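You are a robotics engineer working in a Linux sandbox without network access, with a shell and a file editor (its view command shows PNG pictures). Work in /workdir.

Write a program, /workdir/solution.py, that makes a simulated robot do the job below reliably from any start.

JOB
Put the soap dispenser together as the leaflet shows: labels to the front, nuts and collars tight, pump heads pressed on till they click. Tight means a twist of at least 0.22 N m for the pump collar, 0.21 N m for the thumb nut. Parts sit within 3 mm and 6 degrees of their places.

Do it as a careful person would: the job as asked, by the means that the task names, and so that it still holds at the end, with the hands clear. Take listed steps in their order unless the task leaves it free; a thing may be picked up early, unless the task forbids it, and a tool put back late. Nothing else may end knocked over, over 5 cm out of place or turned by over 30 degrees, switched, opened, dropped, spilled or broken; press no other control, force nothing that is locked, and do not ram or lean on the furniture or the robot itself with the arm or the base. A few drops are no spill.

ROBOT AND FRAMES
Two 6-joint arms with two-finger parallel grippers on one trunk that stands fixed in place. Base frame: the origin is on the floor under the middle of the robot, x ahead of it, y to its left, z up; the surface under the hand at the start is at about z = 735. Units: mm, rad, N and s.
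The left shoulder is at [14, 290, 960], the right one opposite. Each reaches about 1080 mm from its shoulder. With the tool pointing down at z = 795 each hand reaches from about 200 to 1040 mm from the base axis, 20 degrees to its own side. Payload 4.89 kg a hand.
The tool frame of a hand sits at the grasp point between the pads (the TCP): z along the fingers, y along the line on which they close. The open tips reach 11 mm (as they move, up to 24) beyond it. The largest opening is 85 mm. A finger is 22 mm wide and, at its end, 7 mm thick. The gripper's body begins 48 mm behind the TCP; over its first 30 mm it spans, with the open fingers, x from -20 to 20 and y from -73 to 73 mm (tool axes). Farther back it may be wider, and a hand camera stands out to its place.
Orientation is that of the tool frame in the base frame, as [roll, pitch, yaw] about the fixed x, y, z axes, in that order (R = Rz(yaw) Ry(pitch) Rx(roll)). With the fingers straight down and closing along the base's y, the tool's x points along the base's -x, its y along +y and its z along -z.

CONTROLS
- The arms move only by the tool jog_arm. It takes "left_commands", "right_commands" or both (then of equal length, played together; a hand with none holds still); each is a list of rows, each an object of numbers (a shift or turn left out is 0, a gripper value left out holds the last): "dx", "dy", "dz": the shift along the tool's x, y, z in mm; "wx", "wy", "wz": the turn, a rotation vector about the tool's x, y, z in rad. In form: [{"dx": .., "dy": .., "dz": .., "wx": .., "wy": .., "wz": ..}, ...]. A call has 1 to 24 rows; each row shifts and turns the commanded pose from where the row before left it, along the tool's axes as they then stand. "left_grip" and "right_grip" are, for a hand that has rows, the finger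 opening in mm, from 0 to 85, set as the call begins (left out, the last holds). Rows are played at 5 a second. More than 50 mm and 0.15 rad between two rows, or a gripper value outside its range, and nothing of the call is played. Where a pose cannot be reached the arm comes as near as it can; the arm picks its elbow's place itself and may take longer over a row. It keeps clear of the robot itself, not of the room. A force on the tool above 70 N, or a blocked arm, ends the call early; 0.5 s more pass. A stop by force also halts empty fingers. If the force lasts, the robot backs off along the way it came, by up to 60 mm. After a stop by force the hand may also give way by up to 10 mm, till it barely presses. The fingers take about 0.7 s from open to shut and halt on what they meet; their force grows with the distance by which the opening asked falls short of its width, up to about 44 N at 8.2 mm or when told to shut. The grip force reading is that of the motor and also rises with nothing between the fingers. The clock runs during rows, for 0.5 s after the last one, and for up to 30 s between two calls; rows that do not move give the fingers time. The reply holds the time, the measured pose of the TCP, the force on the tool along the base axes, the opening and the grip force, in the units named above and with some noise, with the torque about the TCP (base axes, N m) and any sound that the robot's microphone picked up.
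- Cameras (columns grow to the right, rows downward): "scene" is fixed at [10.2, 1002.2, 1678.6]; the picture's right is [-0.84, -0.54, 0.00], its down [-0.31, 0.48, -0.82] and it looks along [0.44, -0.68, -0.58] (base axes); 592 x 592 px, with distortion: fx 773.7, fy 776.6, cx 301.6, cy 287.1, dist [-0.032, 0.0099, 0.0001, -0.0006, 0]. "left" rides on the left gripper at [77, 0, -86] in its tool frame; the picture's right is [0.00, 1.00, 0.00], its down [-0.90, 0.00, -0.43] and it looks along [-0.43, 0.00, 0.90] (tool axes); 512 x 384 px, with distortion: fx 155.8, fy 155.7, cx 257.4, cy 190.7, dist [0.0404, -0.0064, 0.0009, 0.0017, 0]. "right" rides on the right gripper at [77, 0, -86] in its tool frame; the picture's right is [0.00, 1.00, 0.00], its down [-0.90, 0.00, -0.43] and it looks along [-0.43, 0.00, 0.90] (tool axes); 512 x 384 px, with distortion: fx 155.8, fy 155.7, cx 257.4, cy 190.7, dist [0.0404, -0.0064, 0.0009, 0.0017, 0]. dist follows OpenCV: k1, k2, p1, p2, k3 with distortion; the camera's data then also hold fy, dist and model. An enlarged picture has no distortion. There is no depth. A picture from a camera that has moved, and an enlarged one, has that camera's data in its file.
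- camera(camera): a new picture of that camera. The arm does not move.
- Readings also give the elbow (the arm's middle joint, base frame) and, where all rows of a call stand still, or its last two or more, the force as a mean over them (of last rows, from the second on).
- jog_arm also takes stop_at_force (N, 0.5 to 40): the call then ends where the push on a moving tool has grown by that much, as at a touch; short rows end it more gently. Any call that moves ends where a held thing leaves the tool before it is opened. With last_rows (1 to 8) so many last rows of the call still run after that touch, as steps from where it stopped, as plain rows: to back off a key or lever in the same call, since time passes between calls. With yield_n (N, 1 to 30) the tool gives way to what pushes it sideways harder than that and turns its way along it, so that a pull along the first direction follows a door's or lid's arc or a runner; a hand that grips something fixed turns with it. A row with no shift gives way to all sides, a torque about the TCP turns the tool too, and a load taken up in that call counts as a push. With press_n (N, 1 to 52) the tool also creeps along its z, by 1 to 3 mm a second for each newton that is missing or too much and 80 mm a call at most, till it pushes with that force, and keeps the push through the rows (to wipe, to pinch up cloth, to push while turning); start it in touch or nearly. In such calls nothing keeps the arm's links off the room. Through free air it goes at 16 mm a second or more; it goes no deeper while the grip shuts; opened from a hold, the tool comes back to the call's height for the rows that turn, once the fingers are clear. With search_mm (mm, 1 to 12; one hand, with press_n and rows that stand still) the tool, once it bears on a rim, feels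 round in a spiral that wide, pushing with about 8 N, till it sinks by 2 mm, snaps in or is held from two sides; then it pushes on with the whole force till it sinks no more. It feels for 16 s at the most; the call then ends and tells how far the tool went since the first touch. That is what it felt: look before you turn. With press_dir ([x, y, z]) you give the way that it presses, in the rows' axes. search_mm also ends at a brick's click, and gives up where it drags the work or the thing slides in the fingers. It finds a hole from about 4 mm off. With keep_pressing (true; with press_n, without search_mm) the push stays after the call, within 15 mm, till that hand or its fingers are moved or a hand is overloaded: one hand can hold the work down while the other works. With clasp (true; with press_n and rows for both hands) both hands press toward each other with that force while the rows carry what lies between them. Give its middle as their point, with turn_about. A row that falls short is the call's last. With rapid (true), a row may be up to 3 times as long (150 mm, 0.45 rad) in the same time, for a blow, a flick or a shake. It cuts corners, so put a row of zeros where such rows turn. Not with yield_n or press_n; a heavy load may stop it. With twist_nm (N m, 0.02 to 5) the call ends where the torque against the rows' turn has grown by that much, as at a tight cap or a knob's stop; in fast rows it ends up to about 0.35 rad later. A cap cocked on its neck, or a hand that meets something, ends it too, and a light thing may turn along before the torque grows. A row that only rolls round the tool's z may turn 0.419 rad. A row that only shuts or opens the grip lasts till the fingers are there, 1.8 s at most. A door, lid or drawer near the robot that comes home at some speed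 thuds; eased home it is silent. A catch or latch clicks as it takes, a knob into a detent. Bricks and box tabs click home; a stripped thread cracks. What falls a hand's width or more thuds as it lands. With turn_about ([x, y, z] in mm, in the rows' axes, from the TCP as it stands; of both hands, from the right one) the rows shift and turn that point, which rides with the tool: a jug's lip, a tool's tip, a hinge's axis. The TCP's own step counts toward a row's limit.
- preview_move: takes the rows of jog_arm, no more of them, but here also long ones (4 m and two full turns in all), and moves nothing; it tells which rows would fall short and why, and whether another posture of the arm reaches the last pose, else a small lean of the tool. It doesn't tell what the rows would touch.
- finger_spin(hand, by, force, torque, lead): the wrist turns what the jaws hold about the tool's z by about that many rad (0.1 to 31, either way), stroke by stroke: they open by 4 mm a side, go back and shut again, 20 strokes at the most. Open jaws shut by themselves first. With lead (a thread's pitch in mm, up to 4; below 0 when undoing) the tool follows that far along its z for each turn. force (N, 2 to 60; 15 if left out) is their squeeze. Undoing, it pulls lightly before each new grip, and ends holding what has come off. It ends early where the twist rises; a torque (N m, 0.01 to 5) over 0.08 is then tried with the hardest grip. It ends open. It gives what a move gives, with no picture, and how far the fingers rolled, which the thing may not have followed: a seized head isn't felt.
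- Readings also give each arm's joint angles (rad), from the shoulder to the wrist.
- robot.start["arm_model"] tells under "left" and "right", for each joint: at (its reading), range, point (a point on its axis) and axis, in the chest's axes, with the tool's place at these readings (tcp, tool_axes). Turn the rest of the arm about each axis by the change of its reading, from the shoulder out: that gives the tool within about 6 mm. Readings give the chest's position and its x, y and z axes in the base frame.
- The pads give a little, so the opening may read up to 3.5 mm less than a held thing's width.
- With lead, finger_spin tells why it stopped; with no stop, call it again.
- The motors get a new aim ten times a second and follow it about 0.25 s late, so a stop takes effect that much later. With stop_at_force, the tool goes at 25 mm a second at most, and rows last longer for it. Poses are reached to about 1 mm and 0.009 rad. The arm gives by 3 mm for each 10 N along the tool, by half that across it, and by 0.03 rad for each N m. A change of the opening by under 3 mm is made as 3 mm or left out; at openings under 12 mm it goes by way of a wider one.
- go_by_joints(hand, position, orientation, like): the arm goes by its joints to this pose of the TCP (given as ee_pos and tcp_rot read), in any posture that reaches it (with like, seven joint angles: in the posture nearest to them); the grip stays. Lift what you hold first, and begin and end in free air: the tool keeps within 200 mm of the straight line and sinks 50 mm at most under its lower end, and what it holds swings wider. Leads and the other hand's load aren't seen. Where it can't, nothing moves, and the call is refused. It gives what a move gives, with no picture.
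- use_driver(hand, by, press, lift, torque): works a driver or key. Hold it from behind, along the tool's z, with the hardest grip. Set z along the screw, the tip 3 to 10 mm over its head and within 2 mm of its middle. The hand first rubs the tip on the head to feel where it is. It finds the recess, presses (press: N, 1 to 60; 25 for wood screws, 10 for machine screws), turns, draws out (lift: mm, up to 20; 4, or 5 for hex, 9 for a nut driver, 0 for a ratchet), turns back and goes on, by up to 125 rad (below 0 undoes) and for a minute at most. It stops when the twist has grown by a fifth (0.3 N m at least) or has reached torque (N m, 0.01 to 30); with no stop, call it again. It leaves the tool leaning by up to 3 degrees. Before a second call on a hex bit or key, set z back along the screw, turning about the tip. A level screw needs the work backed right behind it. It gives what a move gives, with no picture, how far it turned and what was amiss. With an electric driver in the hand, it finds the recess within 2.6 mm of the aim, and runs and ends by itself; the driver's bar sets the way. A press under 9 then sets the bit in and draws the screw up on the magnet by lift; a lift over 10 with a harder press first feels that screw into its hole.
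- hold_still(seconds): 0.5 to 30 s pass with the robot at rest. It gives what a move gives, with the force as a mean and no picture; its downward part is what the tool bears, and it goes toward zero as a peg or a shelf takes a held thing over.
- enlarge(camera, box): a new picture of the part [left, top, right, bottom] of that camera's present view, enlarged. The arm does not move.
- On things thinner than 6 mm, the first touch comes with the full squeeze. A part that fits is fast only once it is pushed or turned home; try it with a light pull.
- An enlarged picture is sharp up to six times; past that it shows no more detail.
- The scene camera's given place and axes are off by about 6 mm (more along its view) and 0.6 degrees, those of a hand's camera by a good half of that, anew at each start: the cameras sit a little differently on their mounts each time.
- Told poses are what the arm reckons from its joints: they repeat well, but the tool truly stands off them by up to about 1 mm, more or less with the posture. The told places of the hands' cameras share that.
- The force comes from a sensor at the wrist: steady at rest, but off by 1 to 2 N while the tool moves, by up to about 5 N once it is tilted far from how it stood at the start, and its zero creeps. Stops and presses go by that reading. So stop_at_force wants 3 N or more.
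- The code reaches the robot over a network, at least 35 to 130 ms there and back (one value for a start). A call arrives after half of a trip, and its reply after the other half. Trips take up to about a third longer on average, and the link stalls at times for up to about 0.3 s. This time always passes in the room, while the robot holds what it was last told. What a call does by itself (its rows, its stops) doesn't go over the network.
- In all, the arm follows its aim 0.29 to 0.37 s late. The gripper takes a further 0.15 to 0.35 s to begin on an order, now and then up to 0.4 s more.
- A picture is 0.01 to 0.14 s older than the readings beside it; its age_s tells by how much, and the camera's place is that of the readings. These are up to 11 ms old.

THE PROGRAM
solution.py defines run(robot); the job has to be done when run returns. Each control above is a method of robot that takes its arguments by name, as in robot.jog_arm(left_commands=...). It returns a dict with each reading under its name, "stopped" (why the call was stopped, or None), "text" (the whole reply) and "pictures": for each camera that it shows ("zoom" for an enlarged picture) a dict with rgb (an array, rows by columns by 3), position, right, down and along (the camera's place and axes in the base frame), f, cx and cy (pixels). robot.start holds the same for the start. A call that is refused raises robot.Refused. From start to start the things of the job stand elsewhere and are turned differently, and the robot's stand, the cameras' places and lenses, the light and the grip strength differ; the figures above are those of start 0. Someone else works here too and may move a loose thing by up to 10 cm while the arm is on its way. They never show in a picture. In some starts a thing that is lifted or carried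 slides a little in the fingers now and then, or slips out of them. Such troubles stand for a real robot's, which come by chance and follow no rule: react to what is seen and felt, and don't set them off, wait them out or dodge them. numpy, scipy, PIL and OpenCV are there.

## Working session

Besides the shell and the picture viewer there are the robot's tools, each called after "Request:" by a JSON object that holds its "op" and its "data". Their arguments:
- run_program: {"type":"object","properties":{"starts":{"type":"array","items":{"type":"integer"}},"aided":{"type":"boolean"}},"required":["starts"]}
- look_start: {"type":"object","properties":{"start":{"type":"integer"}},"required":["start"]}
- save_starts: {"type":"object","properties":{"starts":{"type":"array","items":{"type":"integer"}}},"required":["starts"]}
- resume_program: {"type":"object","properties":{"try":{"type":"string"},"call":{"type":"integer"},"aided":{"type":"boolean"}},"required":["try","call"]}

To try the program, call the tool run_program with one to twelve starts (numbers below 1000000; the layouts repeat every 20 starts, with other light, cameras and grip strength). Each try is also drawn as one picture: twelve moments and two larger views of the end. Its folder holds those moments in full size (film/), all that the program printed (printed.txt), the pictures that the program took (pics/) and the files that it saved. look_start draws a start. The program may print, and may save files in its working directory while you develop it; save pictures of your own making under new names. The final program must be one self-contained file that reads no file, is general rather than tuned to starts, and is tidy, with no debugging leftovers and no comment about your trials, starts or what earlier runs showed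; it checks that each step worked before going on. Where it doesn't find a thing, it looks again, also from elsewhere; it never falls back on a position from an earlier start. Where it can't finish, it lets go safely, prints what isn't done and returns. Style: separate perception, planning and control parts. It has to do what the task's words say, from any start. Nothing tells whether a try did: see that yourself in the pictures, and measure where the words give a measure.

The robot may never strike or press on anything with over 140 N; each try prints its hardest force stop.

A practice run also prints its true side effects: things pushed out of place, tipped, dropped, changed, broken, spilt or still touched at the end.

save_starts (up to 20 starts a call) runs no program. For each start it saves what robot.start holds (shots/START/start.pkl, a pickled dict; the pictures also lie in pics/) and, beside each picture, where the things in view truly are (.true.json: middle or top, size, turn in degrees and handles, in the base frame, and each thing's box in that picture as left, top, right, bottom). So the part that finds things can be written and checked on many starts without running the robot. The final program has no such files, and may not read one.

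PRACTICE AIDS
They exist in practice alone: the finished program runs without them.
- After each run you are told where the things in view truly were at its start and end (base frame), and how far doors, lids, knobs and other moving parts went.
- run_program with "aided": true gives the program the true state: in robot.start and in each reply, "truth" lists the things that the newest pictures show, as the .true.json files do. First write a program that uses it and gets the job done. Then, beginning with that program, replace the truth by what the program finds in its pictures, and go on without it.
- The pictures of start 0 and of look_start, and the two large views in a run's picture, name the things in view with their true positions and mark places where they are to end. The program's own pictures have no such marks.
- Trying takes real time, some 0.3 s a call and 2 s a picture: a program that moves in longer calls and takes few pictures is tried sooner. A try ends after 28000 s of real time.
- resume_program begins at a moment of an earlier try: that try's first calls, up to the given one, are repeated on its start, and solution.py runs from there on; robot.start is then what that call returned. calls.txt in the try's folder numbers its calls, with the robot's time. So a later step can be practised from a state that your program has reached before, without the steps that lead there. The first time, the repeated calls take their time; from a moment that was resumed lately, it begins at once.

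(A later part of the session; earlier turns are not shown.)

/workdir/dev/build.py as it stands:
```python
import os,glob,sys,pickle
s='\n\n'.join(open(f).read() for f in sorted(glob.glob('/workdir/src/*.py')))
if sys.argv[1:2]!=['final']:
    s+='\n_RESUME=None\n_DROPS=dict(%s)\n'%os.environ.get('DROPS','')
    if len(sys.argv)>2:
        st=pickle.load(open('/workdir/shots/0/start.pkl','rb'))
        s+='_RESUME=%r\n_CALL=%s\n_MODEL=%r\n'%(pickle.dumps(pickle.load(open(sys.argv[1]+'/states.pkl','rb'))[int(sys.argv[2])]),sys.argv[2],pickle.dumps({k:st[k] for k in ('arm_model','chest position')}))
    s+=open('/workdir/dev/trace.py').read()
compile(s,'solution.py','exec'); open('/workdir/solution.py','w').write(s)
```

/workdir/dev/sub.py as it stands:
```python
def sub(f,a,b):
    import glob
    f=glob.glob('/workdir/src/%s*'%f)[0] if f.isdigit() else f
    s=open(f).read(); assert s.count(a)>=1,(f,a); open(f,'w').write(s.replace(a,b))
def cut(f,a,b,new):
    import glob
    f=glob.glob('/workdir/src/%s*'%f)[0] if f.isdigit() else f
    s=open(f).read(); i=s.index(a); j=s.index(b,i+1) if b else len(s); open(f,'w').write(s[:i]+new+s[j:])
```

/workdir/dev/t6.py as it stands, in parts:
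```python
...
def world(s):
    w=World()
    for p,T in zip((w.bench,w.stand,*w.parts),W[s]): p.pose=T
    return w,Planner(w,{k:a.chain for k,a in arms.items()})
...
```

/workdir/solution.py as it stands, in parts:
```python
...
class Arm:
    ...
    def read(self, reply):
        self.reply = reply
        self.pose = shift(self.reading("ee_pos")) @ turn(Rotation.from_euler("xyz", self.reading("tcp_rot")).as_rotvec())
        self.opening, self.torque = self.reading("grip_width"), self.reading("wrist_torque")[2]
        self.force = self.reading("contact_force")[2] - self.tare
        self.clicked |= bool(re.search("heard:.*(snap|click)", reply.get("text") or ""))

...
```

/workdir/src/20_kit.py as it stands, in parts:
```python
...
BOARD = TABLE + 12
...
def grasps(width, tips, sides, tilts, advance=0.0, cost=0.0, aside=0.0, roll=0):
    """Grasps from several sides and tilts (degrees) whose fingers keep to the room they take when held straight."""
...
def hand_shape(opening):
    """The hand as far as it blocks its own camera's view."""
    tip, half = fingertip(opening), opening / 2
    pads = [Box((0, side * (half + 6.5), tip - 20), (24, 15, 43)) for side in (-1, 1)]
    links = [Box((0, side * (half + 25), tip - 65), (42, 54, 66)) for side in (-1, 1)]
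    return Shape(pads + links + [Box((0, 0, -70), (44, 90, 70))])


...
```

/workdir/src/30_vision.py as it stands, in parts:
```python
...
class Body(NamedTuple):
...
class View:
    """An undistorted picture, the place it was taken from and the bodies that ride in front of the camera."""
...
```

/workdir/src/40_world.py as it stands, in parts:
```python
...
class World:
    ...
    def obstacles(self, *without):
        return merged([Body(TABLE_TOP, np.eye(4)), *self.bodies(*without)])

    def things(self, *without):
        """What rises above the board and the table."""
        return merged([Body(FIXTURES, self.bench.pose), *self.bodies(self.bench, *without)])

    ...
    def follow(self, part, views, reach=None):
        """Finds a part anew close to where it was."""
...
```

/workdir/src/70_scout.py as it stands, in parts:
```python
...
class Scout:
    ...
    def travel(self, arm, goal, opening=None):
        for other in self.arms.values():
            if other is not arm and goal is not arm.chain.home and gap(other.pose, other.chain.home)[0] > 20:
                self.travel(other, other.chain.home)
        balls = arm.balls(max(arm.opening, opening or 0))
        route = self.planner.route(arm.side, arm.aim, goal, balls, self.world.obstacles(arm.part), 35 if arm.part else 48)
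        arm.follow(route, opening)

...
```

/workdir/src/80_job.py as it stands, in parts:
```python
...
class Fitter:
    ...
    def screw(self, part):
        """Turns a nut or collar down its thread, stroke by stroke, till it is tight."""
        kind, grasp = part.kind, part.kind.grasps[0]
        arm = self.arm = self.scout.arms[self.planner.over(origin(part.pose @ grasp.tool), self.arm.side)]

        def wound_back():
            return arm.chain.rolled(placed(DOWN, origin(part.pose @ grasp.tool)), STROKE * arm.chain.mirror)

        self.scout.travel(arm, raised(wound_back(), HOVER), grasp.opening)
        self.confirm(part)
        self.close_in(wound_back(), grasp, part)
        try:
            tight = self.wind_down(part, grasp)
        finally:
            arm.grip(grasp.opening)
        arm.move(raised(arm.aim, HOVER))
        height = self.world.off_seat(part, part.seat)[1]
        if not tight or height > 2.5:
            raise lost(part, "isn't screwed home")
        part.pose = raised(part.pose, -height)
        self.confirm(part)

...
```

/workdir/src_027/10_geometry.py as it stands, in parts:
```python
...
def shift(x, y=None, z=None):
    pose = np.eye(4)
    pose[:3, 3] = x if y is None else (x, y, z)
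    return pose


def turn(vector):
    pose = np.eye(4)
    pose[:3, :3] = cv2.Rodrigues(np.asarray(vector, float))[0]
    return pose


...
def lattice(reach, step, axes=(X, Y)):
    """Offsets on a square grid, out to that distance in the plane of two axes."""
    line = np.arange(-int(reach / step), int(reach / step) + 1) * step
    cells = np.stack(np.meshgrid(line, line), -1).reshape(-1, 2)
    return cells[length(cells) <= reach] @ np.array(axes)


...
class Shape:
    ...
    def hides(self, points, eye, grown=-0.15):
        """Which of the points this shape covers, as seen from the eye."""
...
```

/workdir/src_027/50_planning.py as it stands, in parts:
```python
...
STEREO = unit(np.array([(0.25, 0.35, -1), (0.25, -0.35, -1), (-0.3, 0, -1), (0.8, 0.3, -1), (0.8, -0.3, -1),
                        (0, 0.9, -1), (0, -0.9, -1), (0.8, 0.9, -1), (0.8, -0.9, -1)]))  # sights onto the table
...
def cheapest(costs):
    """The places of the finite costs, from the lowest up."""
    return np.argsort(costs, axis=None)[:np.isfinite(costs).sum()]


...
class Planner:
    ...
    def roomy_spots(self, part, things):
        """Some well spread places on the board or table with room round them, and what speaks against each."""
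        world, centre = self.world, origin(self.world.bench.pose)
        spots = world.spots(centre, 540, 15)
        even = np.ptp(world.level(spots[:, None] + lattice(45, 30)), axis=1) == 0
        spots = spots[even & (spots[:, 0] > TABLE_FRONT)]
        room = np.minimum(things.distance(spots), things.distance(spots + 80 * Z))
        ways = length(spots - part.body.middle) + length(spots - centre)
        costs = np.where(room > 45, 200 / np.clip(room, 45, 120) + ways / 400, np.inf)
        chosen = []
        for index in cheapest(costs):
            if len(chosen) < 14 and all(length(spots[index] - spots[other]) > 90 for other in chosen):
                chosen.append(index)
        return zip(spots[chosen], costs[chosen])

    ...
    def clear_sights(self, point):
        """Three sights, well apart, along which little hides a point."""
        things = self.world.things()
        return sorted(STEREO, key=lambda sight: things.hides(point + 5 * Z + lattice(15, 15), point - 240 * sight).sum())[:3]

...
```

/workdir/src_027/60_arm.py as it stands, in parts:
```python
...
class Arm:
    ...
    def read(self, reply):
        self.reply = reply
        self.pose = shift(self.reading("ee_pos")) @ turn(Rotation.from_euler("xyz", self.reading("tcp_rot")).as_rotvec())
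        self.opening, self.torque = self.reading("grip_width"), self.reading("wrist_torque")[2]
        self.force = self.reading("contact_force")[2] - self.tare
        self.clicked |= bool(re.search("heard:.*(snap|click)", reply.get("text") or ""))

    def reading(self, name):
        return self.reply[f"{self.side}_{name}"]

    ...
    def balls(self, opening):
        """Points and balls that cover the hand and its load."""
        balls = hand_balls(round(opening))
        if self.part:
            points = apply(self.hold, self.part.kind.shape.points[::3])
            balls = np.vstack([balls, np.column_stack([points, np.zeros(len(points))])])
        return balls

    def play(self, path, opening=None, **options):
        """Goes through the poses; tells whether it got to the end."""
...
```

```bash
cd /workdir && grep -E "SWIVEL|near pump head|inhand|'nm'|snap|Trying|Error" runs/029_start201/printed.txt | cut -c1-170; sed -n 1,282p src/10_geometry.py
```

```text
  near pump head [1] score 0.77 (754.6 -282.2 747.0 yaw -90.2 tilt 0.0) moved [-0.93 -0.22 -0.  ] 0.3 TRUE d[ 0.72  0.18 -0.5 ] yaw -90.0 tilt 0
  inhand pump head 2 score 0.73 was 0.32 [ 0.   0.  -0.4] spin 5.6 TRUE d[-0.35  1.51 -0.35] yaw 98.0 tilt 0
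    #691 t1217 r n2  p[745.5, 28.2, 946.2] F[-0.8, -0.8, 15.0] Mz0.01 w25.3 g40  ['heard: snap']
  near pump head [6] score 0.77 (745.1 28.4 916.0 yaw 85.3 tilt 0.0) moved [-0.25  0.41  0.  ] 0.9 TRUE d[-0.35 -0.16  0.48] yaw 86.0 tilt 0
SWIVEL #695 pump head real 1272
  near pump head [9] score 0.77 (745.4 27.9 916.0 yaw 85.3 tilt 0.0) moved [ 0.05 -0.46  0.  ] 0.1 TRUE d[-0.66  0.36  0.48] yaw 86.0 tilt 0
    #703 t1236 r n10 {'nm': 0.18} p[746.0, 27.5, 946.1] F[-0.4, -0.2, 0.5] Mz-0.03 w25.5 g34  
  near pump head [12] score 0.77 (745.4 28.4 916.0 yaw 90.9 tilt 0.0) moved [0.19 0.   0.  ] 0.5 TRUE d[0.24 0.32 0.48] yaw 91.0 tilt 0
  near pump head [13] score 0.83 (764.4 -338.1 747.0 yaw -23.5 tilt 0.0) moved [ 0.19 -0.29 -0.  ] 0.0 TRUE d[  3.69 302.14 168.5 ] yaw 91.0 tilt 0
  inhand pump head 14 score 0.73 was 0.73 [-0.  -0.  -0.4] spin 0.4 TRUE d[  3.23 -78.09 -61.99] yaw 91.0 tilt 0
  near pump head [18] score 0.76 (744.2 106.4 921.0 yaw 103.4 tilt 0.0) moved [ 1.06  0.28 -0.  ] 0.6 TRUE d[  1.94 -80.93  -4.52] yaw 91.0 tilt 0
  near pump head [21] score 0.72 (741.9 107.2 921.0 yaw 103.2 tilt 0.0) moved [-1.89  0.2  -0.  ] 0.5 TRUE d[  4.16 -81.68  -4.52] yaw 91.0 tilt 0
    #743 t1300 l n2  p[742.4, 107.3, 962.4] F[-2.1, 1.5, 16.7] Mz-0.02 w0.0 g31  ['heard: snap']
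  near pump head [24] score 0.79 (742.6 106.8 916.0 yaw 103.3 tilt 0.0) moved [ 0.53 -0.03 -0.  ] 0.2 TRUE d[  3.45 -81.35   0.48] yaw 91.0 tilt 0
SWIVEL #747 pump head real 1396
  near pump head [27] score 0.76 (742.8 106.5 916.0 yaw 103.5 tilt 0.0) moved [ 0.15 -0.19 -0.  ] 0.1 TRUE d[  3.26 -81.07   0.48] yaw 91.0 tilt 0
    #755 t1322 l n10 {'nm': 0.18} p[743.3, 106.1, 946.4] F[-0.5, 1.5, 0.2] Mz0.05 w25.5 g33  
  near pump head [30] score 0.77 (742.7 106.4 916.0 yaw 91.9 tilt 0.0) moved [-0.16 -0.11 -0.  ] 0.2 TRUE d[  2.98 -77.92   0.48] yaw 91.0 tilt 0
"""Puts the soap dispenser together as its leaflet shows."""

import copy
import itertools
import re
from collections import deque
from contextlib import suppress
from dataclasses import dataclass
from functools import cached_property, lru_cache
from typing import NamedTuple

import cv2
import numpy as np
from scipy.spatial.transform import Rotation

# =============================================================================
# Geometry: poses are 4x4 matrices; lengths are in mm, angles in rad
# =============================================================================

X, Y, Z = AXES = np.eye(3)
DEG = np.pi / 180


def shift(x, y=None, z=None):
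    pose = np.eye(4)
    pose[:3, 3] = x if y is None else (x, y, z)
    return pose


def turn(vector):
    pose = np.eye(4)
    pose[:3, :3] = cv2.Rodrigues(np.asarray(vector, float))[0]
    return pose


def turn_of(pose):
    return Rotation.from_matrix(pose[:3, :3]).as_rotvec()


def inverse(pose):
    return np.linalg.inv(pose)


def origin(pose):
    return pose[:3, 3].copy()


def placed(pose, point):
    """The same orientation at another point."""
    return shift(np.asarray(point) - origin(pose)) @ pose


def raised(pose, height):
    return shift(height * Z) @ pose


def turned(pose, vector, pivot):
    """The pose turned about a point."""
    return shift(pivot) @ turn(vector) @ shift(-pivot) @ pose


def apply(pose, points):
    return np.asarray(points, float) @ pose[:3, :3].T + pose[:3, 3]


def spread(poses, points):
    """The points as each of several poses carries them."""
    return points @ poses[:, :3, :3].transpose(0, 2, 1) + poses[:, None, :3, 3]


def length(vectors):
    return np.linalg.norm(vectors, axis=-1)


def unit(vectors):
    return vectors / np.maximum(length(vectors), 1e-9)[..., None]


def dot(a, b):
    return (a * b).sum(-1)


def angle_between(a, b):
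    return float(np.arctan2(length(np.cross(a, b)), np.dot(a, b)))


def swing(a, b):
    """The shortest turn that takes direction a to direction b."""
    axis = np.cross(a, b)
    if length(axis) < 1e-6:
        axis = np.cross(a, X if abs(a[0]) < 0.9 else Y)
    return turn(unit(axis) * angle_between(a, b))


def between(a, b, share):
    """The pose at that share of the straight way from a to b."""
    return placed(a @ turn(share * turn_of(inverse(a) @ b)), origin(a) + share * (origin(b) - origin(a)))


def gap(a, b):
    """Distance and angle between two poses."""
    return float(length(origin(a) - origin(b))), float(length(turn_of(inverse(a) @ b)))


def spaced(size, spacing):
    """Evenly spread stations along a stretch that is centred on zero."""
    count = max(1, int(size / spacing + 0.437))
    return ((np.arange(count) + 0.5) / count - 0.5) * size


def lattice(reach, step, axes=(X, Y)):
    """Offsets on a square grid, out to that distance in the plane of two axes."""
    line = np.arange(-int(reach / step), int(reach / step) + 1) * step
    cells = np.stack(np.meshgrid(line, line), -1).reshape(-1, 2)
    return cells[length(cells) <= reach] @ np.array(axes)


def ball(steps):
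    """The points of a cubic grid within the unit ball, that many steps to its radius."""
    cells = np.array(list(itertools.product(np.arange(-steps, steps + 1) / steps, repeat=3)))
    return cells[length(cells) <= 1]


def edge_rows(points, tangents, first, second, fillet=0.0, side=0.0):
    """Edge samples: point, tangent, normals of the two faces, fillet radius, side (of a rod's flank)."""
    count = len(points)
    vectors = [np.broadcast_to(v, (count, 3)) for v in (points, tangents, first, second)]
    return np.column_stack(vectors + [np.full(count, fillet), np.full(count, side)])


def moved_rows(pose, rows):
    rows = rows.copy()
    rows[:, :12] = (rows[:, :12].reshape(-1, 3) @ pose[:3, :3].T).reshape(-1, 12)
    rows[:, :3] += origin(pose)
    return rows


def circle_rows(centre, radius, facing, spacing, hole=False, fillet=0.0):
    """The rim of a disc, or of a hole, whose flat face looks along +z (facing 1) or -z (-1)."""
    angles = spaced(2 * np.pi, min(spacing / radius, 0.4))
    radial = np.column_stack([np.cos(angles), np.sin(angles), 0 * angles])
    face = facing * Z
    return edge_rows(centre + radius * radial, np.cross(Z, radial), face, face if hole else radial, fillet)


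def slab(start, step, half):
    """Where rays enter and leave the stretch -half..half."""
    step = np.where(np.abs(step) < 1e-9, 1e-9, step)
    a, b = (-half - start) / step, (half - start) / step
    return np.minimum(a, b), np.maximum(a, b)


class Box:
    def __init__(self, centre, size, fillet=0.0, lean=(0, 0, 0)):
        self.frame = shift(centre) @ turn(lean)
        self.half = np.asarray(size, float) / 2
        self.fillet = fillet

    def edges(self, spacing):
        rows = []
        for (along, u, v), su, sv in itertools.product(((X, Y, Z), (Y, Z, X), (Z, X, Y)), (-1, 1), (-1, 1)):
            stations = spaced(2 * (self.half @ along - self.fillet), spacing)
            points = np.outer(stations, along) + (su * u + sv * v) * self.half
            rows.append(edge_rows(points, along, su * u, sv * v, self.fillet))
        return np.vstack(rows)

    def span(self, start, step, grown):
        enter, leave = slab(start, step, self.half + grown - 0.3 * self.fillet)
        return enter.max(-1), leave.min(-1)


class Rod:
    def __init__(self, a, b, radius, fillet=0.0, rims=(-1, 1)):
        a, b = np.asarray(a, float), np.asarray(b, float)
        self.frame = shift((a + b) / 2) @ swing(Z, unit(b - a))
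        self.half = np.array([radius, radius, length(b - a) / 2])
        self.fillet, self.rims = fillet, rims

    def edges(self, spacing):
        radius, _, half = self.half
        axis = np.outer(spaced(2 * (half - self.fillet), spacing), Z)
        flanks = [edge_rows(axis, Z, 0, 0, radius, side) for side in (-1, 1)]
        rims = [circle_rows(end * half * Z, radius, end, spacing, fillet=self.fillet) for end in self.rims]
        return np.vstack(flanks + rims)

    def span(self, start, step, grown):
        radius, _, half = self.half + grown - 0.3 * self.fillet
        enter, leave = slab(start[:, 2], step[:, 2], half)
        pace = dot(step[:, :2], step[:, :2]) + 1e-12
        nearest = -dot(start[:, :2], step[:, :2]) / pace
        room = nearest ** 2 - (dot(start[:, :2], start[:, :2]) - radius ** 2) / pace
        reach = np.where(room > 0, np.sqrt(np.abs(room)), -1.0)
        return np.maximum(enter, nearest - reach), np.minimum(leave, nearest + reach)


def disc(radius, low, high, x=0.0, y=0.0, **options):
    return Rod((x, y, low), (x, y, high), radius, **options)


class Shape:
    """A rigid body made of boxes and rods, with further edges (marks) such as the rims of holes."""

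    def __init__(self, solids, spacing=4.0, marks=()):
        self.solids, self.spacing, self.marks = solids, spacing, list(marks)

    def joined(self, other, pose):
        """This shape with another one fixed to it at that pose."""
        added = [copy.copy(solid) for solid in other.solids]
        for solid in added:
            solid.frame = pose @ solid.frame
        return Shape(self.solids + added, self.spacing, self.marks + [moved_rows(pose, m) for m in other.marks])

    @cached_property
    def rows(self):
        return np.vstack([moved_rows(s.frame, s.edges(self.spacing)) for s in self.solids] + self.marks)

    @property
    def points(self):
        return self.rows[:, :3]

    @cached_property
    def middle(self):
        return (self.points.min(0) + self.points.max(0)) / 2

    @cached_property
    def radius(self):
        return float(length(self.points - self.middle).max())

    def hides(self, points, eye, grown=-0.15):
        """Which of the points this shape covers, as seen from the eye."""
        hidden = np.zeros(len(points), bool)
        for solid in self.solids:
            axes = solid.frame[:3, :3]
            enter, leave = solid.span((points - solid.frame[:3, 3]) @ axes, (eye - points) @ axes, grown)
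            hidden |= (enter < leave) & (leave > 0) & (enter < 1)
        return hidden

    def tops(self, points):
        """The points on the upper sides of the solids that lie straight under those points."""
        found = []
        for solid in self.solids:
            axes = solid.frame[:3, :3]
            enter, leave = solid.span((points - solid.frame[:3, 3]) @ axes, np.tile(-axes[2], (len(points), 1)), 0)
            found.append((points - np.outer(enter, Z))[(enter < leave) & (enter > 0)])
        return np.vstack(found)

    @cached_property
    def stacked(self):
        """For all solids at once: the changes into their frames, half sizes, fillets, and which are rods."""
        backs = np.float32([inverse(solid.frame)[:3] for solid in self.solids]).transpose(1, 0, 2)
        halves = np.float32([solid.half for solid in self.solids]).T[..., None]
        fillets = np.float32([[solid.fillet] for solid in self.solids])
        return backs, halves, fillets, np.array([isinstance(solid, Rod) for solid in self.solids])

    def distance(self, points):
        """From each point to the surface; below zero inside."""
        backs, halves, fillets, rods = self.stacked
        flat, distances = np.float32(points).reshape(-1, 3), [np.zeros(0)]
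        for start in range(0, len(flat), 600):
            local = np.abs(backs[..., :3] @ flat[start:start + 600].T + backs[..., 3:])
            local[0, rods], local[1, rods] = np.sqrt(local[0, rods] ** 2 + local[1, rods] ** 2), 0
            beyond = local - (halves - fillets)
            outside = np.sqrt((np.maximum(beyond, 0) ** 2).sum(0))
            distances.append((outside + np.minimum(beyond.max(0), 0) - fillets).min(0))
        return np.concatenate(distances).reshape(np.shape(points)[:-1])

    def contours(self, eye):
        """Edge samples as seen from the eye: points, outward directions and whether each is in sight."""
        points, tangents, first, second = (self.rows[:, i:i + 3] for i in (0, 3, 6, 9))
        fillet, side = self.rows[:, 12], self.rows[:, 13]
        core = points - fillet[:, None] * (first + second)
        sight = eye - core
        across = unit(np.cross(tangents, sight))
        across *= np.where(side != 0, side, np.where(dot(across, first + second) < 0, -1, 1))[:, None]
        bulge = fillet / np.maximum(length(np.cross(tangents, sight)), 1e-6)
        toward = unit(sight - dot(sight, tangents)[:, None] * tangents)
        outward = across * np.sqrt(np.maximum(1 - bulge ** 2, 0))[:, None] + toward * bulge[:, None]
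        points = core + fillet[:, None] * outward
        front = dot(sight, first) > fillet, dot(sight, second) > fillet
        shown = np.where(side != 0, bulge < 0.9, np.where(fillet > 0, front[0] ^ front[1], front[0] | front[1]))
        shown[shown] = ~self.hides(points[shown], eye)
        return points, outward, shown
```

```bash
cd /workdir && cp -r src src_029 && python3 dev/build.py final && awk 'length>120{print FILENAME": "FNR": "$0}' solution.py; python3 - <<'EOF'
import ast,re,collections
s=open('/workdir/solution.py').read(); t=ast.parse(s)
names=set()
for n in ast.walk(t):
    if isinstance(n,(ast.FunctionDef,ast.ClassDef)): names.add(n.name)
    elif isinstance(n,ast.Name) and isinstance(n.ctx,ast.Store): names.add(n.id)
    elif isinstance(n,ast.Attribute) and isinstance(n.ctx,ast.Store): names.add(n.attr)
    elif isinstance(n,ast.alias): names.add(n.asname or n.name)
    elif isinstance(n,ast.arg): names.add(n.arg)
print([n for n in names if len(re.findall(r'\b%s\b'%n,s))<2])
for f in ast.walk(t):
    if isinstance(f,ast.FunctionDef):
        st={n.id for n in ast.walk(f) if isinstance(n,ast.Name) and isinstance(n.ctx,ast.Store)}|{a.arg for a in f.args.args}
        ld={n.id for n in ast.walk(f) if isinstance(n,ast.Name) and isinstance(n.ctx,ast.Load)}
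        if st-ld-{'_','self'}: print(f.name,st-ld)
print(len(s.split('\n')))
EOF
```

```text
solution.py: 710:         marks = cv2.morphologyEx(cv2.GaussianBlur(face.ink * brightness, (0, 0), 1.4), cv2.MORPH_TOPHAT, np.ones((11, 1)))
solution.py: 1401:         return sorted(STEREO, key=lambda sight: things.hides(point + 5 * Z + lattice(15, 15), point - 240 * sight).sum())[:3]
solution.py: 1417:                 if poses[index, 2, 3] > BOARD + 170 and np.min(chain.room(poses[[index]], hand_balls(85), obstacles)) > 25:
solution.py: 1430:         exits = [start @ shift(-back * Z) for back in (0, 50, 100)] + [shift(40 * way) @ start for way in (-X, X, -Y, Y)]
solution.py: 1474:         self.pose = shift(self.reading("ee_pos")) @ turn(Rotation.from_euler("xyz", self.reading("tcp_rot")).as_rotvec())
solution.py: 1555:         """Screws the hand forward (lead: mm a radian) till the torque grows by that much; tells whether it never did."""
solution.py: 1558:         return self.play([self.aim @ np.linalg.matrix_power(advance, index + 1) for index in range(count)], twist_nm=torque)
solution.py: 1573:         view = View(reply["pictures"]["zoom"], self.mount, self.grey, [Body(hand_shape(round(self.opening)), self.pose)])
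solution.py: 1612:         route = self.planner.route(arm.side, arm.aim, goal, balls, self.world.obstacles(arm.part), 35 if arm.part else 48)
['__str__', 'run']
screw {'kind'}
2126
```

```bash
cd /workdir && cat > /tmp/e.py <<'EOF'
exec(open('/workdir/dev/sub.py').read())
sub('30','''        marks = cv2.morphologyEx(cv2.GaussianBlur(face.ink * brightness, (0, 0), 1.4), cv2.MORPH_TOPHAT, np.ones((11, 1)))
        return float(np.percentile(marks, 90))''','''        ink = cv2.GaussianBlur(face.ink * brightness, (0, 0), 1.4)
        return float(np.percentile(cv2.morphologyEx(ink, cv2.MORPH_TOPHAT, np.ones((11, 1))), 90))''')
sub('50','''        things = self.world.things()
        return sorted(STEREO, key=lambda sight: things.hides(point + 5 * Z + lattice(15, 15), point - 240 * sight).sum())[:3]''','''        things, patch = self.world.things(), point + 5 * Z + lattice(15, 15)
        return sorted(STEREO, key=lambda sight: things.hides(patch, point - 240 * sight).sum())[:3]''')
sub('50','''            for index in cheapest(costs):
                if poses[index, 2, 3] > BOARD + 170 and np.min(''','''            for index in cheapest(np.where(poses[:, 2, 3] > BOARD + 170, costs, np.inf)):
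                if np.min(''')
sub('50','''for back in (0, 50, 100)] + [shift(40''','''for back in (0, 50, 100)]
        exits += [shift(40''')
sub('60','''        self.reply = reply
        self.pose = shift(self.reading("ee_pos")) @ turn(Rotation.from_euler("xyz", self.reading("tcp_rot")).as_rotvec())
''','''        self.reply = reply
        orientation = Rotation.from_euler("xyz", self.reading("tcp_rot"))
        self.pose = shift(self.reading("ee_pos")) @ turn(orientation.as_rotvec())
''')
sub('60','''"""Screws the hand forward (lead: mm a radian) till the torque grows by that much; tells whether it never did."""''','''"""Screws the hand on (lead: mm a radian) till the torque grows by that much; tells whether it ran freely."""''')
sub('60','''        return self.play([self.aim @ np.linalg.matrix_power(advance, index + 1) for index in range(count)], twist_nm=torque)''','''        path = [self.aim @ np.linalg.matrix_power(advance, index + 1) for index in range(count)]
        return self.play(path, twist_nm=torque)''')
sub('60','''        view = View(reply["pictures"]["zoom"], self.mount, self.grey, [Body(hand_shape(round(self.opening)), self.pose)])''','''        hand = Body(hand_shape(round(self.opening)), self.pose)
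        view = View(reply["pictures"]["zoom"], self.mount, self.grey, [hand])''')
sub('70','''        balls = arm.balls(max(arm.opening, opening or 0))
        route = self.planner.route(arm.side, arm.aim, goal, balls, self.world.obstacles(arm.part), 35 if arm.part else 48)
        arm.follow(route, opening)''','''        balls, obstacles = arm.balls(max(arm.opening, opening or 0)), self.world.obstacles(arm.part)
        arm.follow(self.planner.route(arm.side, arm.aim, goal, balls, obstacles, 35 if arm.part else 48), opening)''')
sub('80','kind, grasp = part.kind, part.kind.grasps[0]','grasp = part.kind.grasps[0]')
EOF
python3 /tmp/e.py; awk 'length>120{print FILENAME": "FNR}' src/*; python3 dev/build.py; python3 -c "import solution"; rm -rf runs/024*/pics; df -h . | tail -1
```

```text
/dev/vda        252G  3.7G   78G   5% /
```

Request:
{"op": "run_program", "data": {"starts": [304,305,306,310,312,313,315,316,317,319]}}

```text
start 304: the program ran to its end; ended at 1272 s after 687 calls; force stops 0; side effects: none; picture: runs/030_start304/film.png
truly, at the start (base frame, mm): dispenser stand middle [699.0, 38.0, 816.0], turned -91.0 degrees; green dispenser bottle middle [786.0, 302.0, 813.0], turned 39.0 degrees; dip pump middle [734.0, -188.0, 828.0], turned -91.0 degrees; green name tag middle [550.0, -334.0, 764.0], turned -91.0 degrees; orange dispenser bottle middle [721.0, 411.0, 813.0], turned 16.0 degrees; dip pump middle [732.0, -263.0, 828.0], turned -91.0 degrees; orange name tag middle [554.0, -184.0, 764.0], turned -91.0 degrees; purple dispenser bottle middle [591.0, 245.0, 813.0], turned -105.0 degrees; dip pump middle [730.0, -338.0, 828.0], turned -91.0 degrees; purple name tag middle [552.0, -259.0, 764.0], turned -91.0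 degrees; lock bar middle [559.0, 41.0, 759.0], turned -91.0 degrees; pump collar middle [651.0, 337.0, 757.0], turned -91.0 degrees; pump head middle [633.0, -186.0, 758.0], turned -91.0 degrees; pump collar middle [653.0, 422.0, 757.0], turned -91.0 degrees; pump head middle [632.0, -261.0, 758.0], turned -91.0 degrees; pump collar middle [663.0, 249.0, 757.0], turned 167.0 degrees
truly, at the end (base frame, mm): dispenser stand middle [699.0, 38.0, 816.0], turned -91.0 degrees; green dispenser bottle middle [706.0, 115.0, 825.0], turned -92.0 degrees; dip pump middle [706.0, 115.0, 851.0], turned -78.0 degrees; green name tag middle [668.0, 116.0, 776.0], turned -91.0 degrees; orange dispenser bottle middle [705.0, 38.0, 825.0], turned -91.0 degrees; dip pump middle [705.0, 38.0, 851.0], turned -62.0 degrees; orange name tag middle [666.0, 38.0, 776.0], turned -90.0 degrees; purple dispenser bottle middle [703.0, -40.0, 825.0], turned -92.0 degrees; dip pump middle [703.0, -40.0, 851.0], turned -63.0 degrees; purple name tag middle [665.0, -40.0, 776.0], turned -91.0 degrees; lock bar middle [704.0, 38.0, 867.0], turned -91.0 degrees; pump collar middle [703.0, -40.0, 888.0], turned -147.0 degrees; pump head middle [690.0, 115.0, 928.0], turned -91.0 degrees; pump collar middle [705.0, 38.0, 888.0], turned -127.0 degrees; pump head middle [690.0, 39.0, 927.0], turned -92.0 degrees; pump collar middle [706.0, 115.0, 888.0], turned 127.0 degrees
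................................................................................................................................................................................................................................................................................................................................................................................................................................................................................................................................................................................................................................................................................................................................................................................................................................................................................................................................................................................................................................................................................................................................................................................................................................................................................................................................................................................................................................................................................................................................................................................................................................................................................................................................................................................................................................................................................................................................................................................................................................................................................................................................................................................................................................................................................................................................................................................................................................................................................................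...................................................................................................

start 305: the program ran to its end; ended at 1161 s after 655 calls; force stops 0; side effects: none; picture: runs/030_start305/film.png
truly, at the start (base frame, mm): dispenser stand middle [691.0, -14.0, 816.0], turned -90.0 degrees; green dispenser bottle middle [699.0, 280.0, 813.0], turned -15.0 degrees; dip pump middle [732.0, -239.0, 828.0], turned -90.0 degrees; green name tag middle [553.0, -390.0, 764.0], turned -90.0 degrees; orange dispenser bottle middle [738.0, 356.0, 813.0], turned 2.0 degrees; dip pump middle [733.0, -314.0, 828.0], turned -90.0 degrees; orange name tag middle [552.0, -240.0, 764.0], turned -90.0 degrees; purple dispenser bottle middle [725.0, 199.0, 813.0], turned -90.0 degrees; dip pump middle [733.0, -389.0, 828.0], turned -90.0 degrees; purple name tag middle [553.0, -315.0, 764.0], turned -90.0 degrees; lock bar middle [551.0, -15.0, 759.0], turned -90.0 degrees; pump collar middle [634.0, 284.0, 757.0], turned -90.0 degrees; pump head middle [632.0, -239.0, 758.0], turned -90.0 degrees; pump collar middle [648.0, 381.0, 757.0], turned -5.0 degrees; pump head middle [632.0, -314.0, 758.0], turned -90.0 degrees; pump collar middle [654.0, 188.0, 757.0], turned 134.0 degrees
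truly, at the end (base frame, mm): dispenser stand middle [691.0, -14.0, 816.0], turned -90.0 degrees; green dispenser bottle middle [696.0, 63.0, 825.0], turned -90.0 degrees; dip pump middle [696.0, 63.0, 851.0], turned -45.0 degrees; green name tag middle [657.0, 64.0, 776.0], turned -90.0 degrees; orange dispenser bottle middle [697.0, -14.0, 825.0], turned -90.0 degrees; dip pump middle [697.0, -14.0, 851.0], turned -61.0 degrees; orange name tag middle [657.0, -15.0, 776.0], turned -89.0 degrees; purple dispenser bottle middle [697.0, -92.0, 825.0], turned -90.0 degrees; dip pump middle [697.0, -92.0, 851.0], turned -63.0 degrees; purple name tag middle [658.0, -92.0, 776.0], turned -89.0 degrees; lock bar middle [696.0, -14.0, 867.0], turned -90.0 degrees; pump collar middle [697.0, -14.0, 888.0], turned -126.0 degrees; pump head middle [681.0, 63.0, 927.0], turned -90.0 degrees; pump collar middle [697.0, -92.0, 888.0], turned -72.0 degrees; pump head middle [681.0, -14.0, 927.0], turned -91.0 degrees; pump collar middle [696.0, 63.0, 888.0], turned 98.0 degrees
................................................................................................................................................................................................................................................................................................................................................................................................................................................................................................................................................................................................................................................................................................................................................................................................................................................................................................................................................................................................................................................................................................................................................................................................................................................................................................................................................................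...................................................................................................................................................................................................................................................................................................................................................................................................................................................................................................................................................................................................................................................................................................................................................................................................................................................................................................................................................................................................................................................................................................................................................................................................................................

start 306: the program ran to its end; ended at 1132 s after 655 calls; force stops 0; side effects: none; picture: runs/030_start306/film.png
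truly, at the start (base frame, mm): dispenser stand middle [677.0, -25.0, 816.0], turned -91.0 degrees; green dispenser bottle middle [760.0, 265.0, 813.0], turned -138.0 degrees; dip pump middle [714.0, -250.0, 828.0], turned -91.0 degrees; green name tag middle [533.0, -399.0, 764.0], turned -91.0 degrees; orange dispenser bottle middle [706.0, 385.0, 813.0], turned 12.0 degrees; dip pump middle [714.0, -325.0, 828.0], turned -91.0 degrees; orange name tag middle [534.0, -249.0, 764.0], turned -91.0 degrees; purple dispenser bottle middle [714.0, 188.0, 813.0], turned -91.0 degrees; dip pump middle [713.0, -400.0, 828.0], turned -91.0 degrees; purple name tag middle [534.0, -324.0, 764.0], turned -91.0 degrees; lock bar middle [537.0, -24.0, 759.0], turned -91.0 degrees; pump collar middle [624.0, 274.0, 757.0], turned -91.0 degrees; pump head middle [614.0, -249.0, 758.0], turned -91.0 degrees; pump collar middle [605.0, 378.0, 757.0], turned -137.0 degrees; pump head middle [613.0, -324.0, 758.0], turned -91.0 degrees; pump collar middle [624.0, 189.0, 757.0], turned -91.0 degrees
truly, at the end (base frame, mm): dispenser stand middle [677.0, -25.0, 816.0], turned -91.0 degrees; green dispenser bottle middle [683.0, 54.0, 825.0], turned -91.0 degrees; dip pump middle [683.0, 53.0, 851.0], turned -69.0 degrees; green name tag middle [645.0, 53.0, 776.0], turned -90.0 degrees; orange dispenser bottle middle [683.0, -25.0, 825.0], turned -91.0 degrees; dip pump middle [682.0, -25.0, 851.0], turned -61.0 degrees; orange name tag middle [644.0, -24.0, 776.0], turned -90.0 degrees; purple dispenser bottle middle [682.0, -103.0, 825.0], turned -91.0 degrees; dip pump middle [682.0, -103.0, 851.0], turned -60.0 degrees; purple name tag middle [643.0, -102.0, 776.0], turned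 -91.0 degrees; lock bar middle [683.0, -25.0, 867.0], turned -91.0 degrees; pump collar middle [683.0, -25.0, 888.0], turned -128.0 degrees; pump head middle [668.0, 54.0, 927.0], turned -91.0 degrees; pump collar middle [682.0, -103.0, 888.0], turned 154.0 degrees; pump head middle [667.0, -25.0, 927.0], turned -91.0 degrees; pump collar middle [683.0, 54.0, 888.0], turned -126.0 degrees
.......................................................................................................................................................................................................................................................................................................................................................................................................................................................................................................................................................................................................................................................................................................................................................................................................................................................................................................................................................................................................................................................................................................................................................................................................................................................................................................................................................................................................................................................................................................................................................................................................................................................................................................................................................................................................................................................................................................................................................................................................................................................................................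............................................................................................................................................................................................................................................................................................................................................................................................................................................................................................................

start 310: the program ran to its end; ended at 1289 s after 705 calls; force stops 0; side effects: none; picture: runs/030_start310/film.png
truly, at the start (base frame, mm): dispenser stand middle [660.0, -18.0, 816.0], turned -93.0 degrees; green dispenser bottle middle [675.0, 217.0, 813.0], turned -4.0 degrees; dip pump middle [690.0, -245.0, 828.0], turned -93.0 degrees; green name tag middle [503.0, -386.0, 764.0], turned -93.0 degrees; orange dispenser bottle middle [690.0, 357.0, 813.0], turned -125.0 degrees; dip pump middle [686.0, -320.0, 828.0], turned -93.0 degrees; orange name tag middle [510.0, -237.0, 764.0], turned -93.0 degrees; purple dispenser bottle middle [527.0, 401.0, 813.0], turned -130.0 degrees; dip pump middle [683.0, -395.0, 828.0], turned -93.0 degrees; purple name tag middle [507.0, -311.0, 764.0], turned -93.0 degrees; lock bar middle [520.0, -12.0, 759.0], turned -93.0 degrees; pump collar middle [619.0, 282.0, 757.0], turned -93.0 degrees; pump head middle [589.0, -240.0, 758.0], turned -93.0 degrees; pump collar middle [617.0, 385.0, 757.0], turned -61.0 degrees; pump head middle [586.0, -315.0, 758.0], turned -93.0 degrees; pump collar middle [615.0, 197.0, 757.0], turned -93.0 degrees
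truly, at the end (base frame, mm): dispenser stand middle [660.0, -18.0, 816.0], turned -93.0 degrees; green dispenser bottle middle [669.0, 60.0, 825.0], turned -93.0 degrees; dip pump middle [670.0, 61.0, 851.0], turned -64.0 degrees; green name tag middle [631.0, 62.0, 776.0], turned -93.0 degrees; orange dispenser bottle middle [666.0, -18.0, 825.0], turned -93.0 degrees; dip pump middle [666.0, -17.0, 851.0], turned -63.0 degrees; orange name tag middle [627.0, -17.0, 776.0], turned -93.0 degrees; purple dispenser bottle middle [662.0, -96.0, 825.0], turned -94.0 degrees; dip pump middle [661.0, -96.0, 851.0], turned -79.0 degrees; purple name tag middle [624.0, -94.0, 776.0], turned -92.0 degrees; lock bar middle [665.0, -19.0, 867.0], turned -93.0 degrees; pump collar middle [666.0, -18.0, 888.0], turned -132.0 degrees; pump head middle [654.0, 62.0, 927.0], turned -94.0 degrees; pump collar middle [662.0, -96.0, 888.0], turned -132.0 degrees; pump head middle [651.0, -17.0, 927.0], turned -93.0 degrees; pump collar middle [669.0, 60.0, 888.0], turned -117.0 degrees
.............................................................................................................................................................................................................................................................................................................................................................................................................................................................................................................................................................................................................................................................................................................................................................................................................................................................................................................................................................................................................................................................................................................................................................................................................................................................................................................................................................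......................................................................................................................................................................................................................................................................................................................................................................................................................................................................................................................................................................................................................................................................................................................................................................................................................................................................................................................................................................................................................................................................................................................................................................................................................................

start 312: the program ran to its end; ended at 1246 s after 715 calls; force stops 0; side effects: none; picture: runs/030_start312/film.png
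truly, at the start (base frame, mm): dispenser stand middle [660.0, 16.0, 816.0], turned -91.0 degrees; green dispenser bottle middle [701.0, 313.0, 813.0], turned -91.0 degrees; dip pump middle [695.0, -210.0, 828.0], turned -91.0 degrees; green name tag middle [512.0, -356.0, 764.0], turned -91.0 degrees; orange dispenser bottle middle [832.0, 358.0, 762.0], turned 153.0 degrees; dip pump middle [693.0, -285.0, 828.0], turned -91.0 degrees; orange name tag middle [515.0, -207.0, 764.0], turned -91.0 degrees; purple dispenser bottle middle [684.0, 228.0, 813.0], turned -15.0 degrees; dip pump middle [692.0, -360.0, 828.0], turned -91.0 degrees; purple name tag middle [513.0, -281.0, 764.0], turned -91.0 degrees; lock bar middle [520.0, 18.0, 759.0], turned -91.0 degrees; pump collar middle [611.0, 315.0, 757.0], turned -91.0 degrees; pump head middle [594.0, -208.0, 758.0], turned -91.0 degrees; pump collar middle [613.0, 400.0, 757.0], turned -91.0 degrees; pump head middle [593.0, -283.0, 758.0], turned -91.0 degrees; pump collar middle [609.0, 230.0, 757.0], turned -91.0 degrees
truly, at the end (base frame, mm): dispenser stand middle [660.0, 16.0, 816.0], turned -91.0 degrees; green dispenser bottle middle [667.0, 94.0, 825.0], turned -92.0 degrees; dip pump middle [667.0, 94.0, 851.0], turned -78.0 degrees; green name tag middle [629.0, 95.0, 776.0], turned -91.0 degrees; orange dispenser bottle middle [665.0, 16.0, 825.0], turned -91.0 degrees; dip pump middle [665.0, 15.0, 851.0], turned -66.0 degrees; orange name tag middle [626.0, 16.0, 776.0], turned -91.0 degrees; purple dispenser bottle middle [663.0, -62.0, 825.0], turned -92.0 degrees; dip pump middle [663.0, -62.0, 851.0], turned -68.0 degrees; purple name tag middle [625.0, -62.0, 776.0], turned -91.0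 degrees; lock bar middle [664.0, 16.0, 867.0], turned -91.0 degrees; pump collar middle [665.0, 16.0, 888.0], turned -115.0 degrees; pump head middle [651.0, 94.0, 927.0], turned -92.0 degrees; pump collar middle [663.0, -62.0, 888.0], turned -160.0 degrees; pump head middle [650.0, 16.0, 927.0], turned -92.0 degrees; pump collar middle [667.0, 94.0, 888.0], turned -147.0 degrees
................................................................................................................................................................................................................................................................................................................................................................................................................................................................................................................................................................................................................................................................................................................................................................................................................................................................................................................................................................................................................................................................................................................................................................................................................................................................................................................................................................................................................................................................................................................................................................................................................................................................................................................................................................................................................................................................................................................................................................................................................................................................................................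...................................................................................................................................................................................................................................................................................................................................................................................................................................................................................................

start 313: the program ran to its end; ended at 1317 s after 700 calls; force stops 0; side effects: none; picture: runs/030_start313/film.png
truly, at the start (base frame, mm): dispenser stand middle [702.0, 16.0, 816.0], turned 87.0 degrees; green dispenser bottle middle [721.0, 298.0, 813.0], turned -62.0 degrees; dip pump middle [762.0, -215.0, 828.0], turned -88.0 degrees; green name tag middle [586.0, -371.0, 764.0], turned -88.0 degrees; orange dispenser bottle middle [737.0, 392.0, 813.0], turned -88.0 degrees; dip pump middle [764.0, -290.0, 828.0], turned -88.0 degrees; orange name tag middle [582.0, -221.0, 764.0], turned -88.0 degrees; purple dispenser bottle middle [743.0, 222.0, 813.0], turned -88.0 degrees; dip pump middle [766.0, -365.0, 828.0], turned -88.0 degrees; purple name tag middle [584.0, -296.0, 764.0], turned -88.0 degrees; lock bar middle [575.0, 4.0, 759.0], turned -88.0 degrees; pump collar middle [650.0, 305.0, 757.0], turned -88.0 degrees; pump head middle [661.0, -218.0, 758.0], turned -88.0 degrees; pump collar middle [647.0, 389.0, 757.0], turned -88.0 degrees; pump head middle [663.0, -293.0, 758.0], turned -88.0 degrees; pump collar middle [653.0, 220.0, 757.0], turned -88.0 degrees
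truly, at the end (base frame, mm): dispenser stand middle [703.0, 16.0, 816.0], turned 87.0 degrees; green dispenser bottle middle [695.0, -62.0, 825.0], turned 87.0 degrees; dip pump middle [695.0, -62.0, 851.0], turned -93.0 degrees; green name tag middle [733.0, -63.0, 776.0], turned 87.0 degrees; orange dispenser bottle middle [698.0, 16.0, 825.0], turned 87.0 degrees; dip pump middle [698.0, 16.0, 851.0], turned -66.0 degrees; orange name tag middle [736.0, 14.0, 776.0], turned 87.0 degrees; purple dispenser bottle middle [701.0, 94.0, 825.0], turned 87.0 degrees; dip pump middle [701.0, 94.0, 851.0], turned -51.0 degrees; purple name tag middle [740.0, 92.0, 776.0], turned 87.0 degrees; lock bar middle [698.0, 16.0, 867.0], turned -92.0 degrees; pump collar middle [698.0, 16.0, 888.0], turned -114.0 degrees; pump head middle [711.0, -62.0, 927.0], turned 88.0 degrees; pump collar middle [701.0, 94.0, 888.0], turned -160.0 degrees; pump head middle [713.0, 16.0, 927.0], turned 88.0 degrees; pump collar middle [695.0, -62.0, 888.0], turned -130.0 degrees
............................................................................................................................................................................................................................................................................................................................................................................................................................................................................................................................................................................................................................................................................................................................................................................................................................................................................................................................................................................................................................................................................................................................................................................................................................................................................................................................................................................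.......................................................................................................................................................................................................................................................................................................................................................................................................................................................................................................................................................................................................................................................................................................................................................................................................................................................................................................................................................................................................................................................................................................................................................................................................................

start 315: the program ran to its end; ended at 3001 s after 2367 calls; force stops 0; side effects: none; picture: runs/030_start315/film.png
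truly, at the start (base frame, mm): dispenser stand middle [716.0, 65.0, 816.0], turned -93.0 degrees; green dispenser bottle middle [907.0, 452.0, 762.0], turned -13.0 degrees; dip pump middle [746.0, -161.0, 828.0], turned -93.0 degrees; green name tag middle [559.0, -303.0, 764.0], turned -93.0 degrees; orange dispenser bottle middle [546.0, 482.0, 813.0], turned -68.0 degrees; dip pump middle [742.0, -236.0, 828.0], turned -93.0 degrees; orange name tag middle [566.0, -153.0, 764.0], turned -93.0 degrees; purple dispenser bottle middle [749.0, 274.0, 813.0], turned 92.0 degrees; dip pump middle [739.0, -311.0, 828.0], turned -93.0 degrees; purple name tag middle [562.0, -228.0, 764.0], turned -93.0 degrees; lock bar middle [576.0, 71.0, 759.0], turned -93.0 degrees; pump collar middle [674.0, 365.0, 757.0], turned -93.0 degrees; pump head middle [645.0, -157.0, 758.0], turned -93.0 degrees; pump collar middle [678.0, 450.0, 757.0], turned -93.0 degrees; pump head middle [642.0, -232.0, 758.0], turned -93.0 degrees; pump collar middle [670.0, 280.0, 757.0], turned -93.0 degrees
truly, at the end (base frame, mm): dispenser stand middle [717.0, 65.0, 816.0], turned -93.0 degrees; green dispenser bottle middle [726.0, 142.0, 825.0], turned -93.0 degrees; dip pump middle [746.0, -162.0, 828.0], turned -93.0 degrees; green name tag middle [688.0, 144.0, 776.0], turned -93.0 degrees; orange dispenser bottle middle [721.0, 65.0, 825.0], turned -93.0 degrees; dip pump middle [743.0, -237.0, 828.0], turned -93.0 degrees; orange name tag middle [684.0, 67.0, 776.0], turned -93.0 degrees; purple dispenser bottle middle [718.0, -14.0, 825.0], turned -93.0 degrees; dip pump middle [740.0, -312.0, 828.0], turned -93.0 degrees; purple name tag middle [680.0, -12.0, 776.0], turned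 -93.0 degrees; lock bar middle [723.0, 63.0, 877.0], turned -94.0 degrees; pump collar middle [675.0, 365.0, 757.0], turned -93.0 degrees; pump head middle [646.0, -157.0, 758.0], turned -93.0 degrees; pump collar middle [679.0, 450.0, 757.0], turned -93.0 degrees; pump head middle [643.0, -232.0, 758.0], turned -93.0 degrees; pump collar middle [671.0, 280.0, 757.0], turned -93.0 degrees
.......................................................................................................................................................................................................................................................................................................................................................................................................................................................................................................................................................................................................................................................................................................................................................................................................................................................................................................................................................................................................................................................................................................................................................................................................................................................................................................................................................................................................................................................................................................................................................................................................................................................................................................................................................................................................................................................................................................................................................................................................................................................................................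............................................................................................................................................................................................................................................................................................................................................................................................................................................................................................................

start 316: the program ran to its end; ended at 1193 s after 705 calls; force stops 0; side effects: none; picture: runs/030_start316/film.png
truly, at the start (base frame, mm): dispenser stand middle [730.0, 22.0, 816.0], turned -85.0 degrees; green dispenser bottle middle [772.0, 335.0, 813.0], turned -52.0 degrees; dip pump middle [790.0, -199.0, 828.0], turned -85.0 degrees; green name tag middle [623.0, -364.0, 764.0], turned -85.0 degrees; orange dispenser bottle middle [761.0, 431.0, 813.0], turned 127.0 degrees; dip pump middle [796.0, -274.0, 828.0], turned -85.0 degrees; orange name tag middle [610.0, -215.0, 764.0], turned -85.0 degrees; purple dispenser bottle middle [746.0, 237.0, 813.0], turned -85.0 degrees; dip pump middle [803.0, -348.0, 828.0], turned -85.0 degrees; purple name tag middle [617.0, -289.0, 764.0], turned -85.0 degrees; lock bar middle [591.0, 9.0, 759.0], turned -85.0 degrees; pump collar middle [649.0, 314.0, 757.0], turned -85.0 degrees; pump head middle [701.0, -200.0, 758.0], turned 34.0 degrees; pump collar middle [647.0, 419.0, 757.0], turned -134.0 degrees; pump head middle [696.0, -282.0, 758.0], turned -85.0 degrees; pump collar middle [657.0, 229.0, 757.0], turned -85.0 degrees
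truly, at the end (base frame, mm): dispenser stand middle [731.0, 21.0, 816.0], turned -85.0 degrees; green dispenser bottle middle [730.0, 99.0, 825.0], turned -85.0 degrees; dip pump middle [730.0, 98.0, 851.0], turned -53.0 degrees; green name tag middle [691.0, 95.0, 776.0], turned -85.0 degrees; orange dispenser bottle middle [736.0, 22.0, 825.0], turned -85.0 degrees; dip pump middle [736.0, 22.0, 851.0], turned -71.0 degrees; orange name tag middle [697.0, 18.0, 776.0], turned -84.0 degrees; purple dispenser bottle middle [743.0, -56.0, 825.0], turned -85.0 degrees; dip pump middle [743.0, -56.0, 851.0], turned -56.0 degrees; purple name tag middle [704.0, -60.0, 776.0], turned -85.0 degrees; lock bar middle [736.0, 21.0, 867.0], turned -85.0 degrees; pump collar middle [736.0, 22.0, 888.0], turned -119.0 degrees; pump head middle [714.0, 97.0, 927.0], turned -84.0 degrees; pump collar middle [743.0, -56.0, 888.0], turned 150.0 degrees; pump head middle [721.0, 20.0, 927.0], turned -85.0 degrees; pump collar middle [730.0, 99.0, 888.0], turned -131.0 degrees
.....................................................................................................................................................................................................................................................................................................................................................................................................................................................................................................................................................................................................................................................................................................................................................................................................................................................................................................................................................................................................................................................................................................................................................................................................................................................................................................................................................................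..............................................................................................................................................................................................................................................................................................................................................................................................................................................................................................................................................................................................................................................................................................................................................................................................................................................................................................................................................................................................................................................................................................................................................................................................................................

start 317: the program ran to its end; ended at 1247 s after 688 calls; force stops 0; side effects: none; picture: runs/030_start317/film.png
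truly, at the start (base frame, mm): dispenser stand middle [680.0, 3.0, 816.0], turned -91.0 degrees; green dispenser bottle middle [512.0, 425.0, 813.0], turned -94.0 degrees; dip pump middle [715.0, -223.0, 828.0], turned -91.0 degrees; green name tag middle [531.0, -369.0, 764.0], turned -91.0 degrees; orange dispenser bottle middle [749.0, 377.0, 813.0], turned 162.0 degrees; dip pump middle [713.0, -298.0, 828.0], turned -91.0 degrees; orange name tag middle [535.0, -219.0, 764.0], turned -91.0 degrees; purple dispenser bottle middle [746.0, 295.0, 813.0], turned 16.0 degrees; dip pump middle [711.0, -373.0, 828.0], turned -91.0 degrees; purple name tag middle [533.0, -294.0, 764.0], turned -91.0 degrees; lock bar middle [540.0, 6.0, 759.0], turned -91.0 degrees; pump collar middle [632.0, 302.0, 757.0], turned -91.0 degrees; pump head middle [614.0, -221.0, 758.0], turned -91.0 degrees; pump collar middle [634.0, 387.0, 757.0], turned -91.0 degrees; pump head middle [613.0, -296.0, 758.0], turned -91.0 degrees; pump collar middle [625.0, 233.0, 757.0], turned -4.0 degrees
truly, at the end (base frame, mm): dispenser stand middle [680.0, 3.0, 816.0], turned -91.0 degrees; green dispenser bottle middle [688.0, 81.0, 825.0], turned -92.0 degrees; dip pump middle [688.0, 81.0, 851.0], turned -68.0 degrees; green name tag middle [649.0, 81.0, 776.0], turned -91.0 degrees; orange dispenser bottle middle [686.0, 3.0, 825.0], turned -92.0 degrees; dip pump middle [686.0, 3.0, 851.0], turned -62.0 degrees; orange name tag middle [647.0, 4.0, 776.0], turned -91.0 degrees; purple dispenser bottle middle [684.0, -75.0, 825.0], turned -91.0 degrees; dip pump middle [684.0, -75.0, 851.0], turned -76.0 degrees; purple name tag middle [646.0, -74.0, 776.0], turned -91.0 degrees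; lock bar middle [686.0, 3.0, 867.0], turned -91.0 degrees; pump collar middle [686.0, 3.0, 888.0], turned -130.0 degrees; pump head middle [672.0, 82.0, 927.0], turned -92.0 degrees; pump collar middle [684.0, -75.0, 888.0], turned -159.0 degrees; pump head middle [670.0, 3.0, 927.0], turned -92.0 degrees; pump collar middle [688.0, 81.0, 888.0], turned -13.0 degrees
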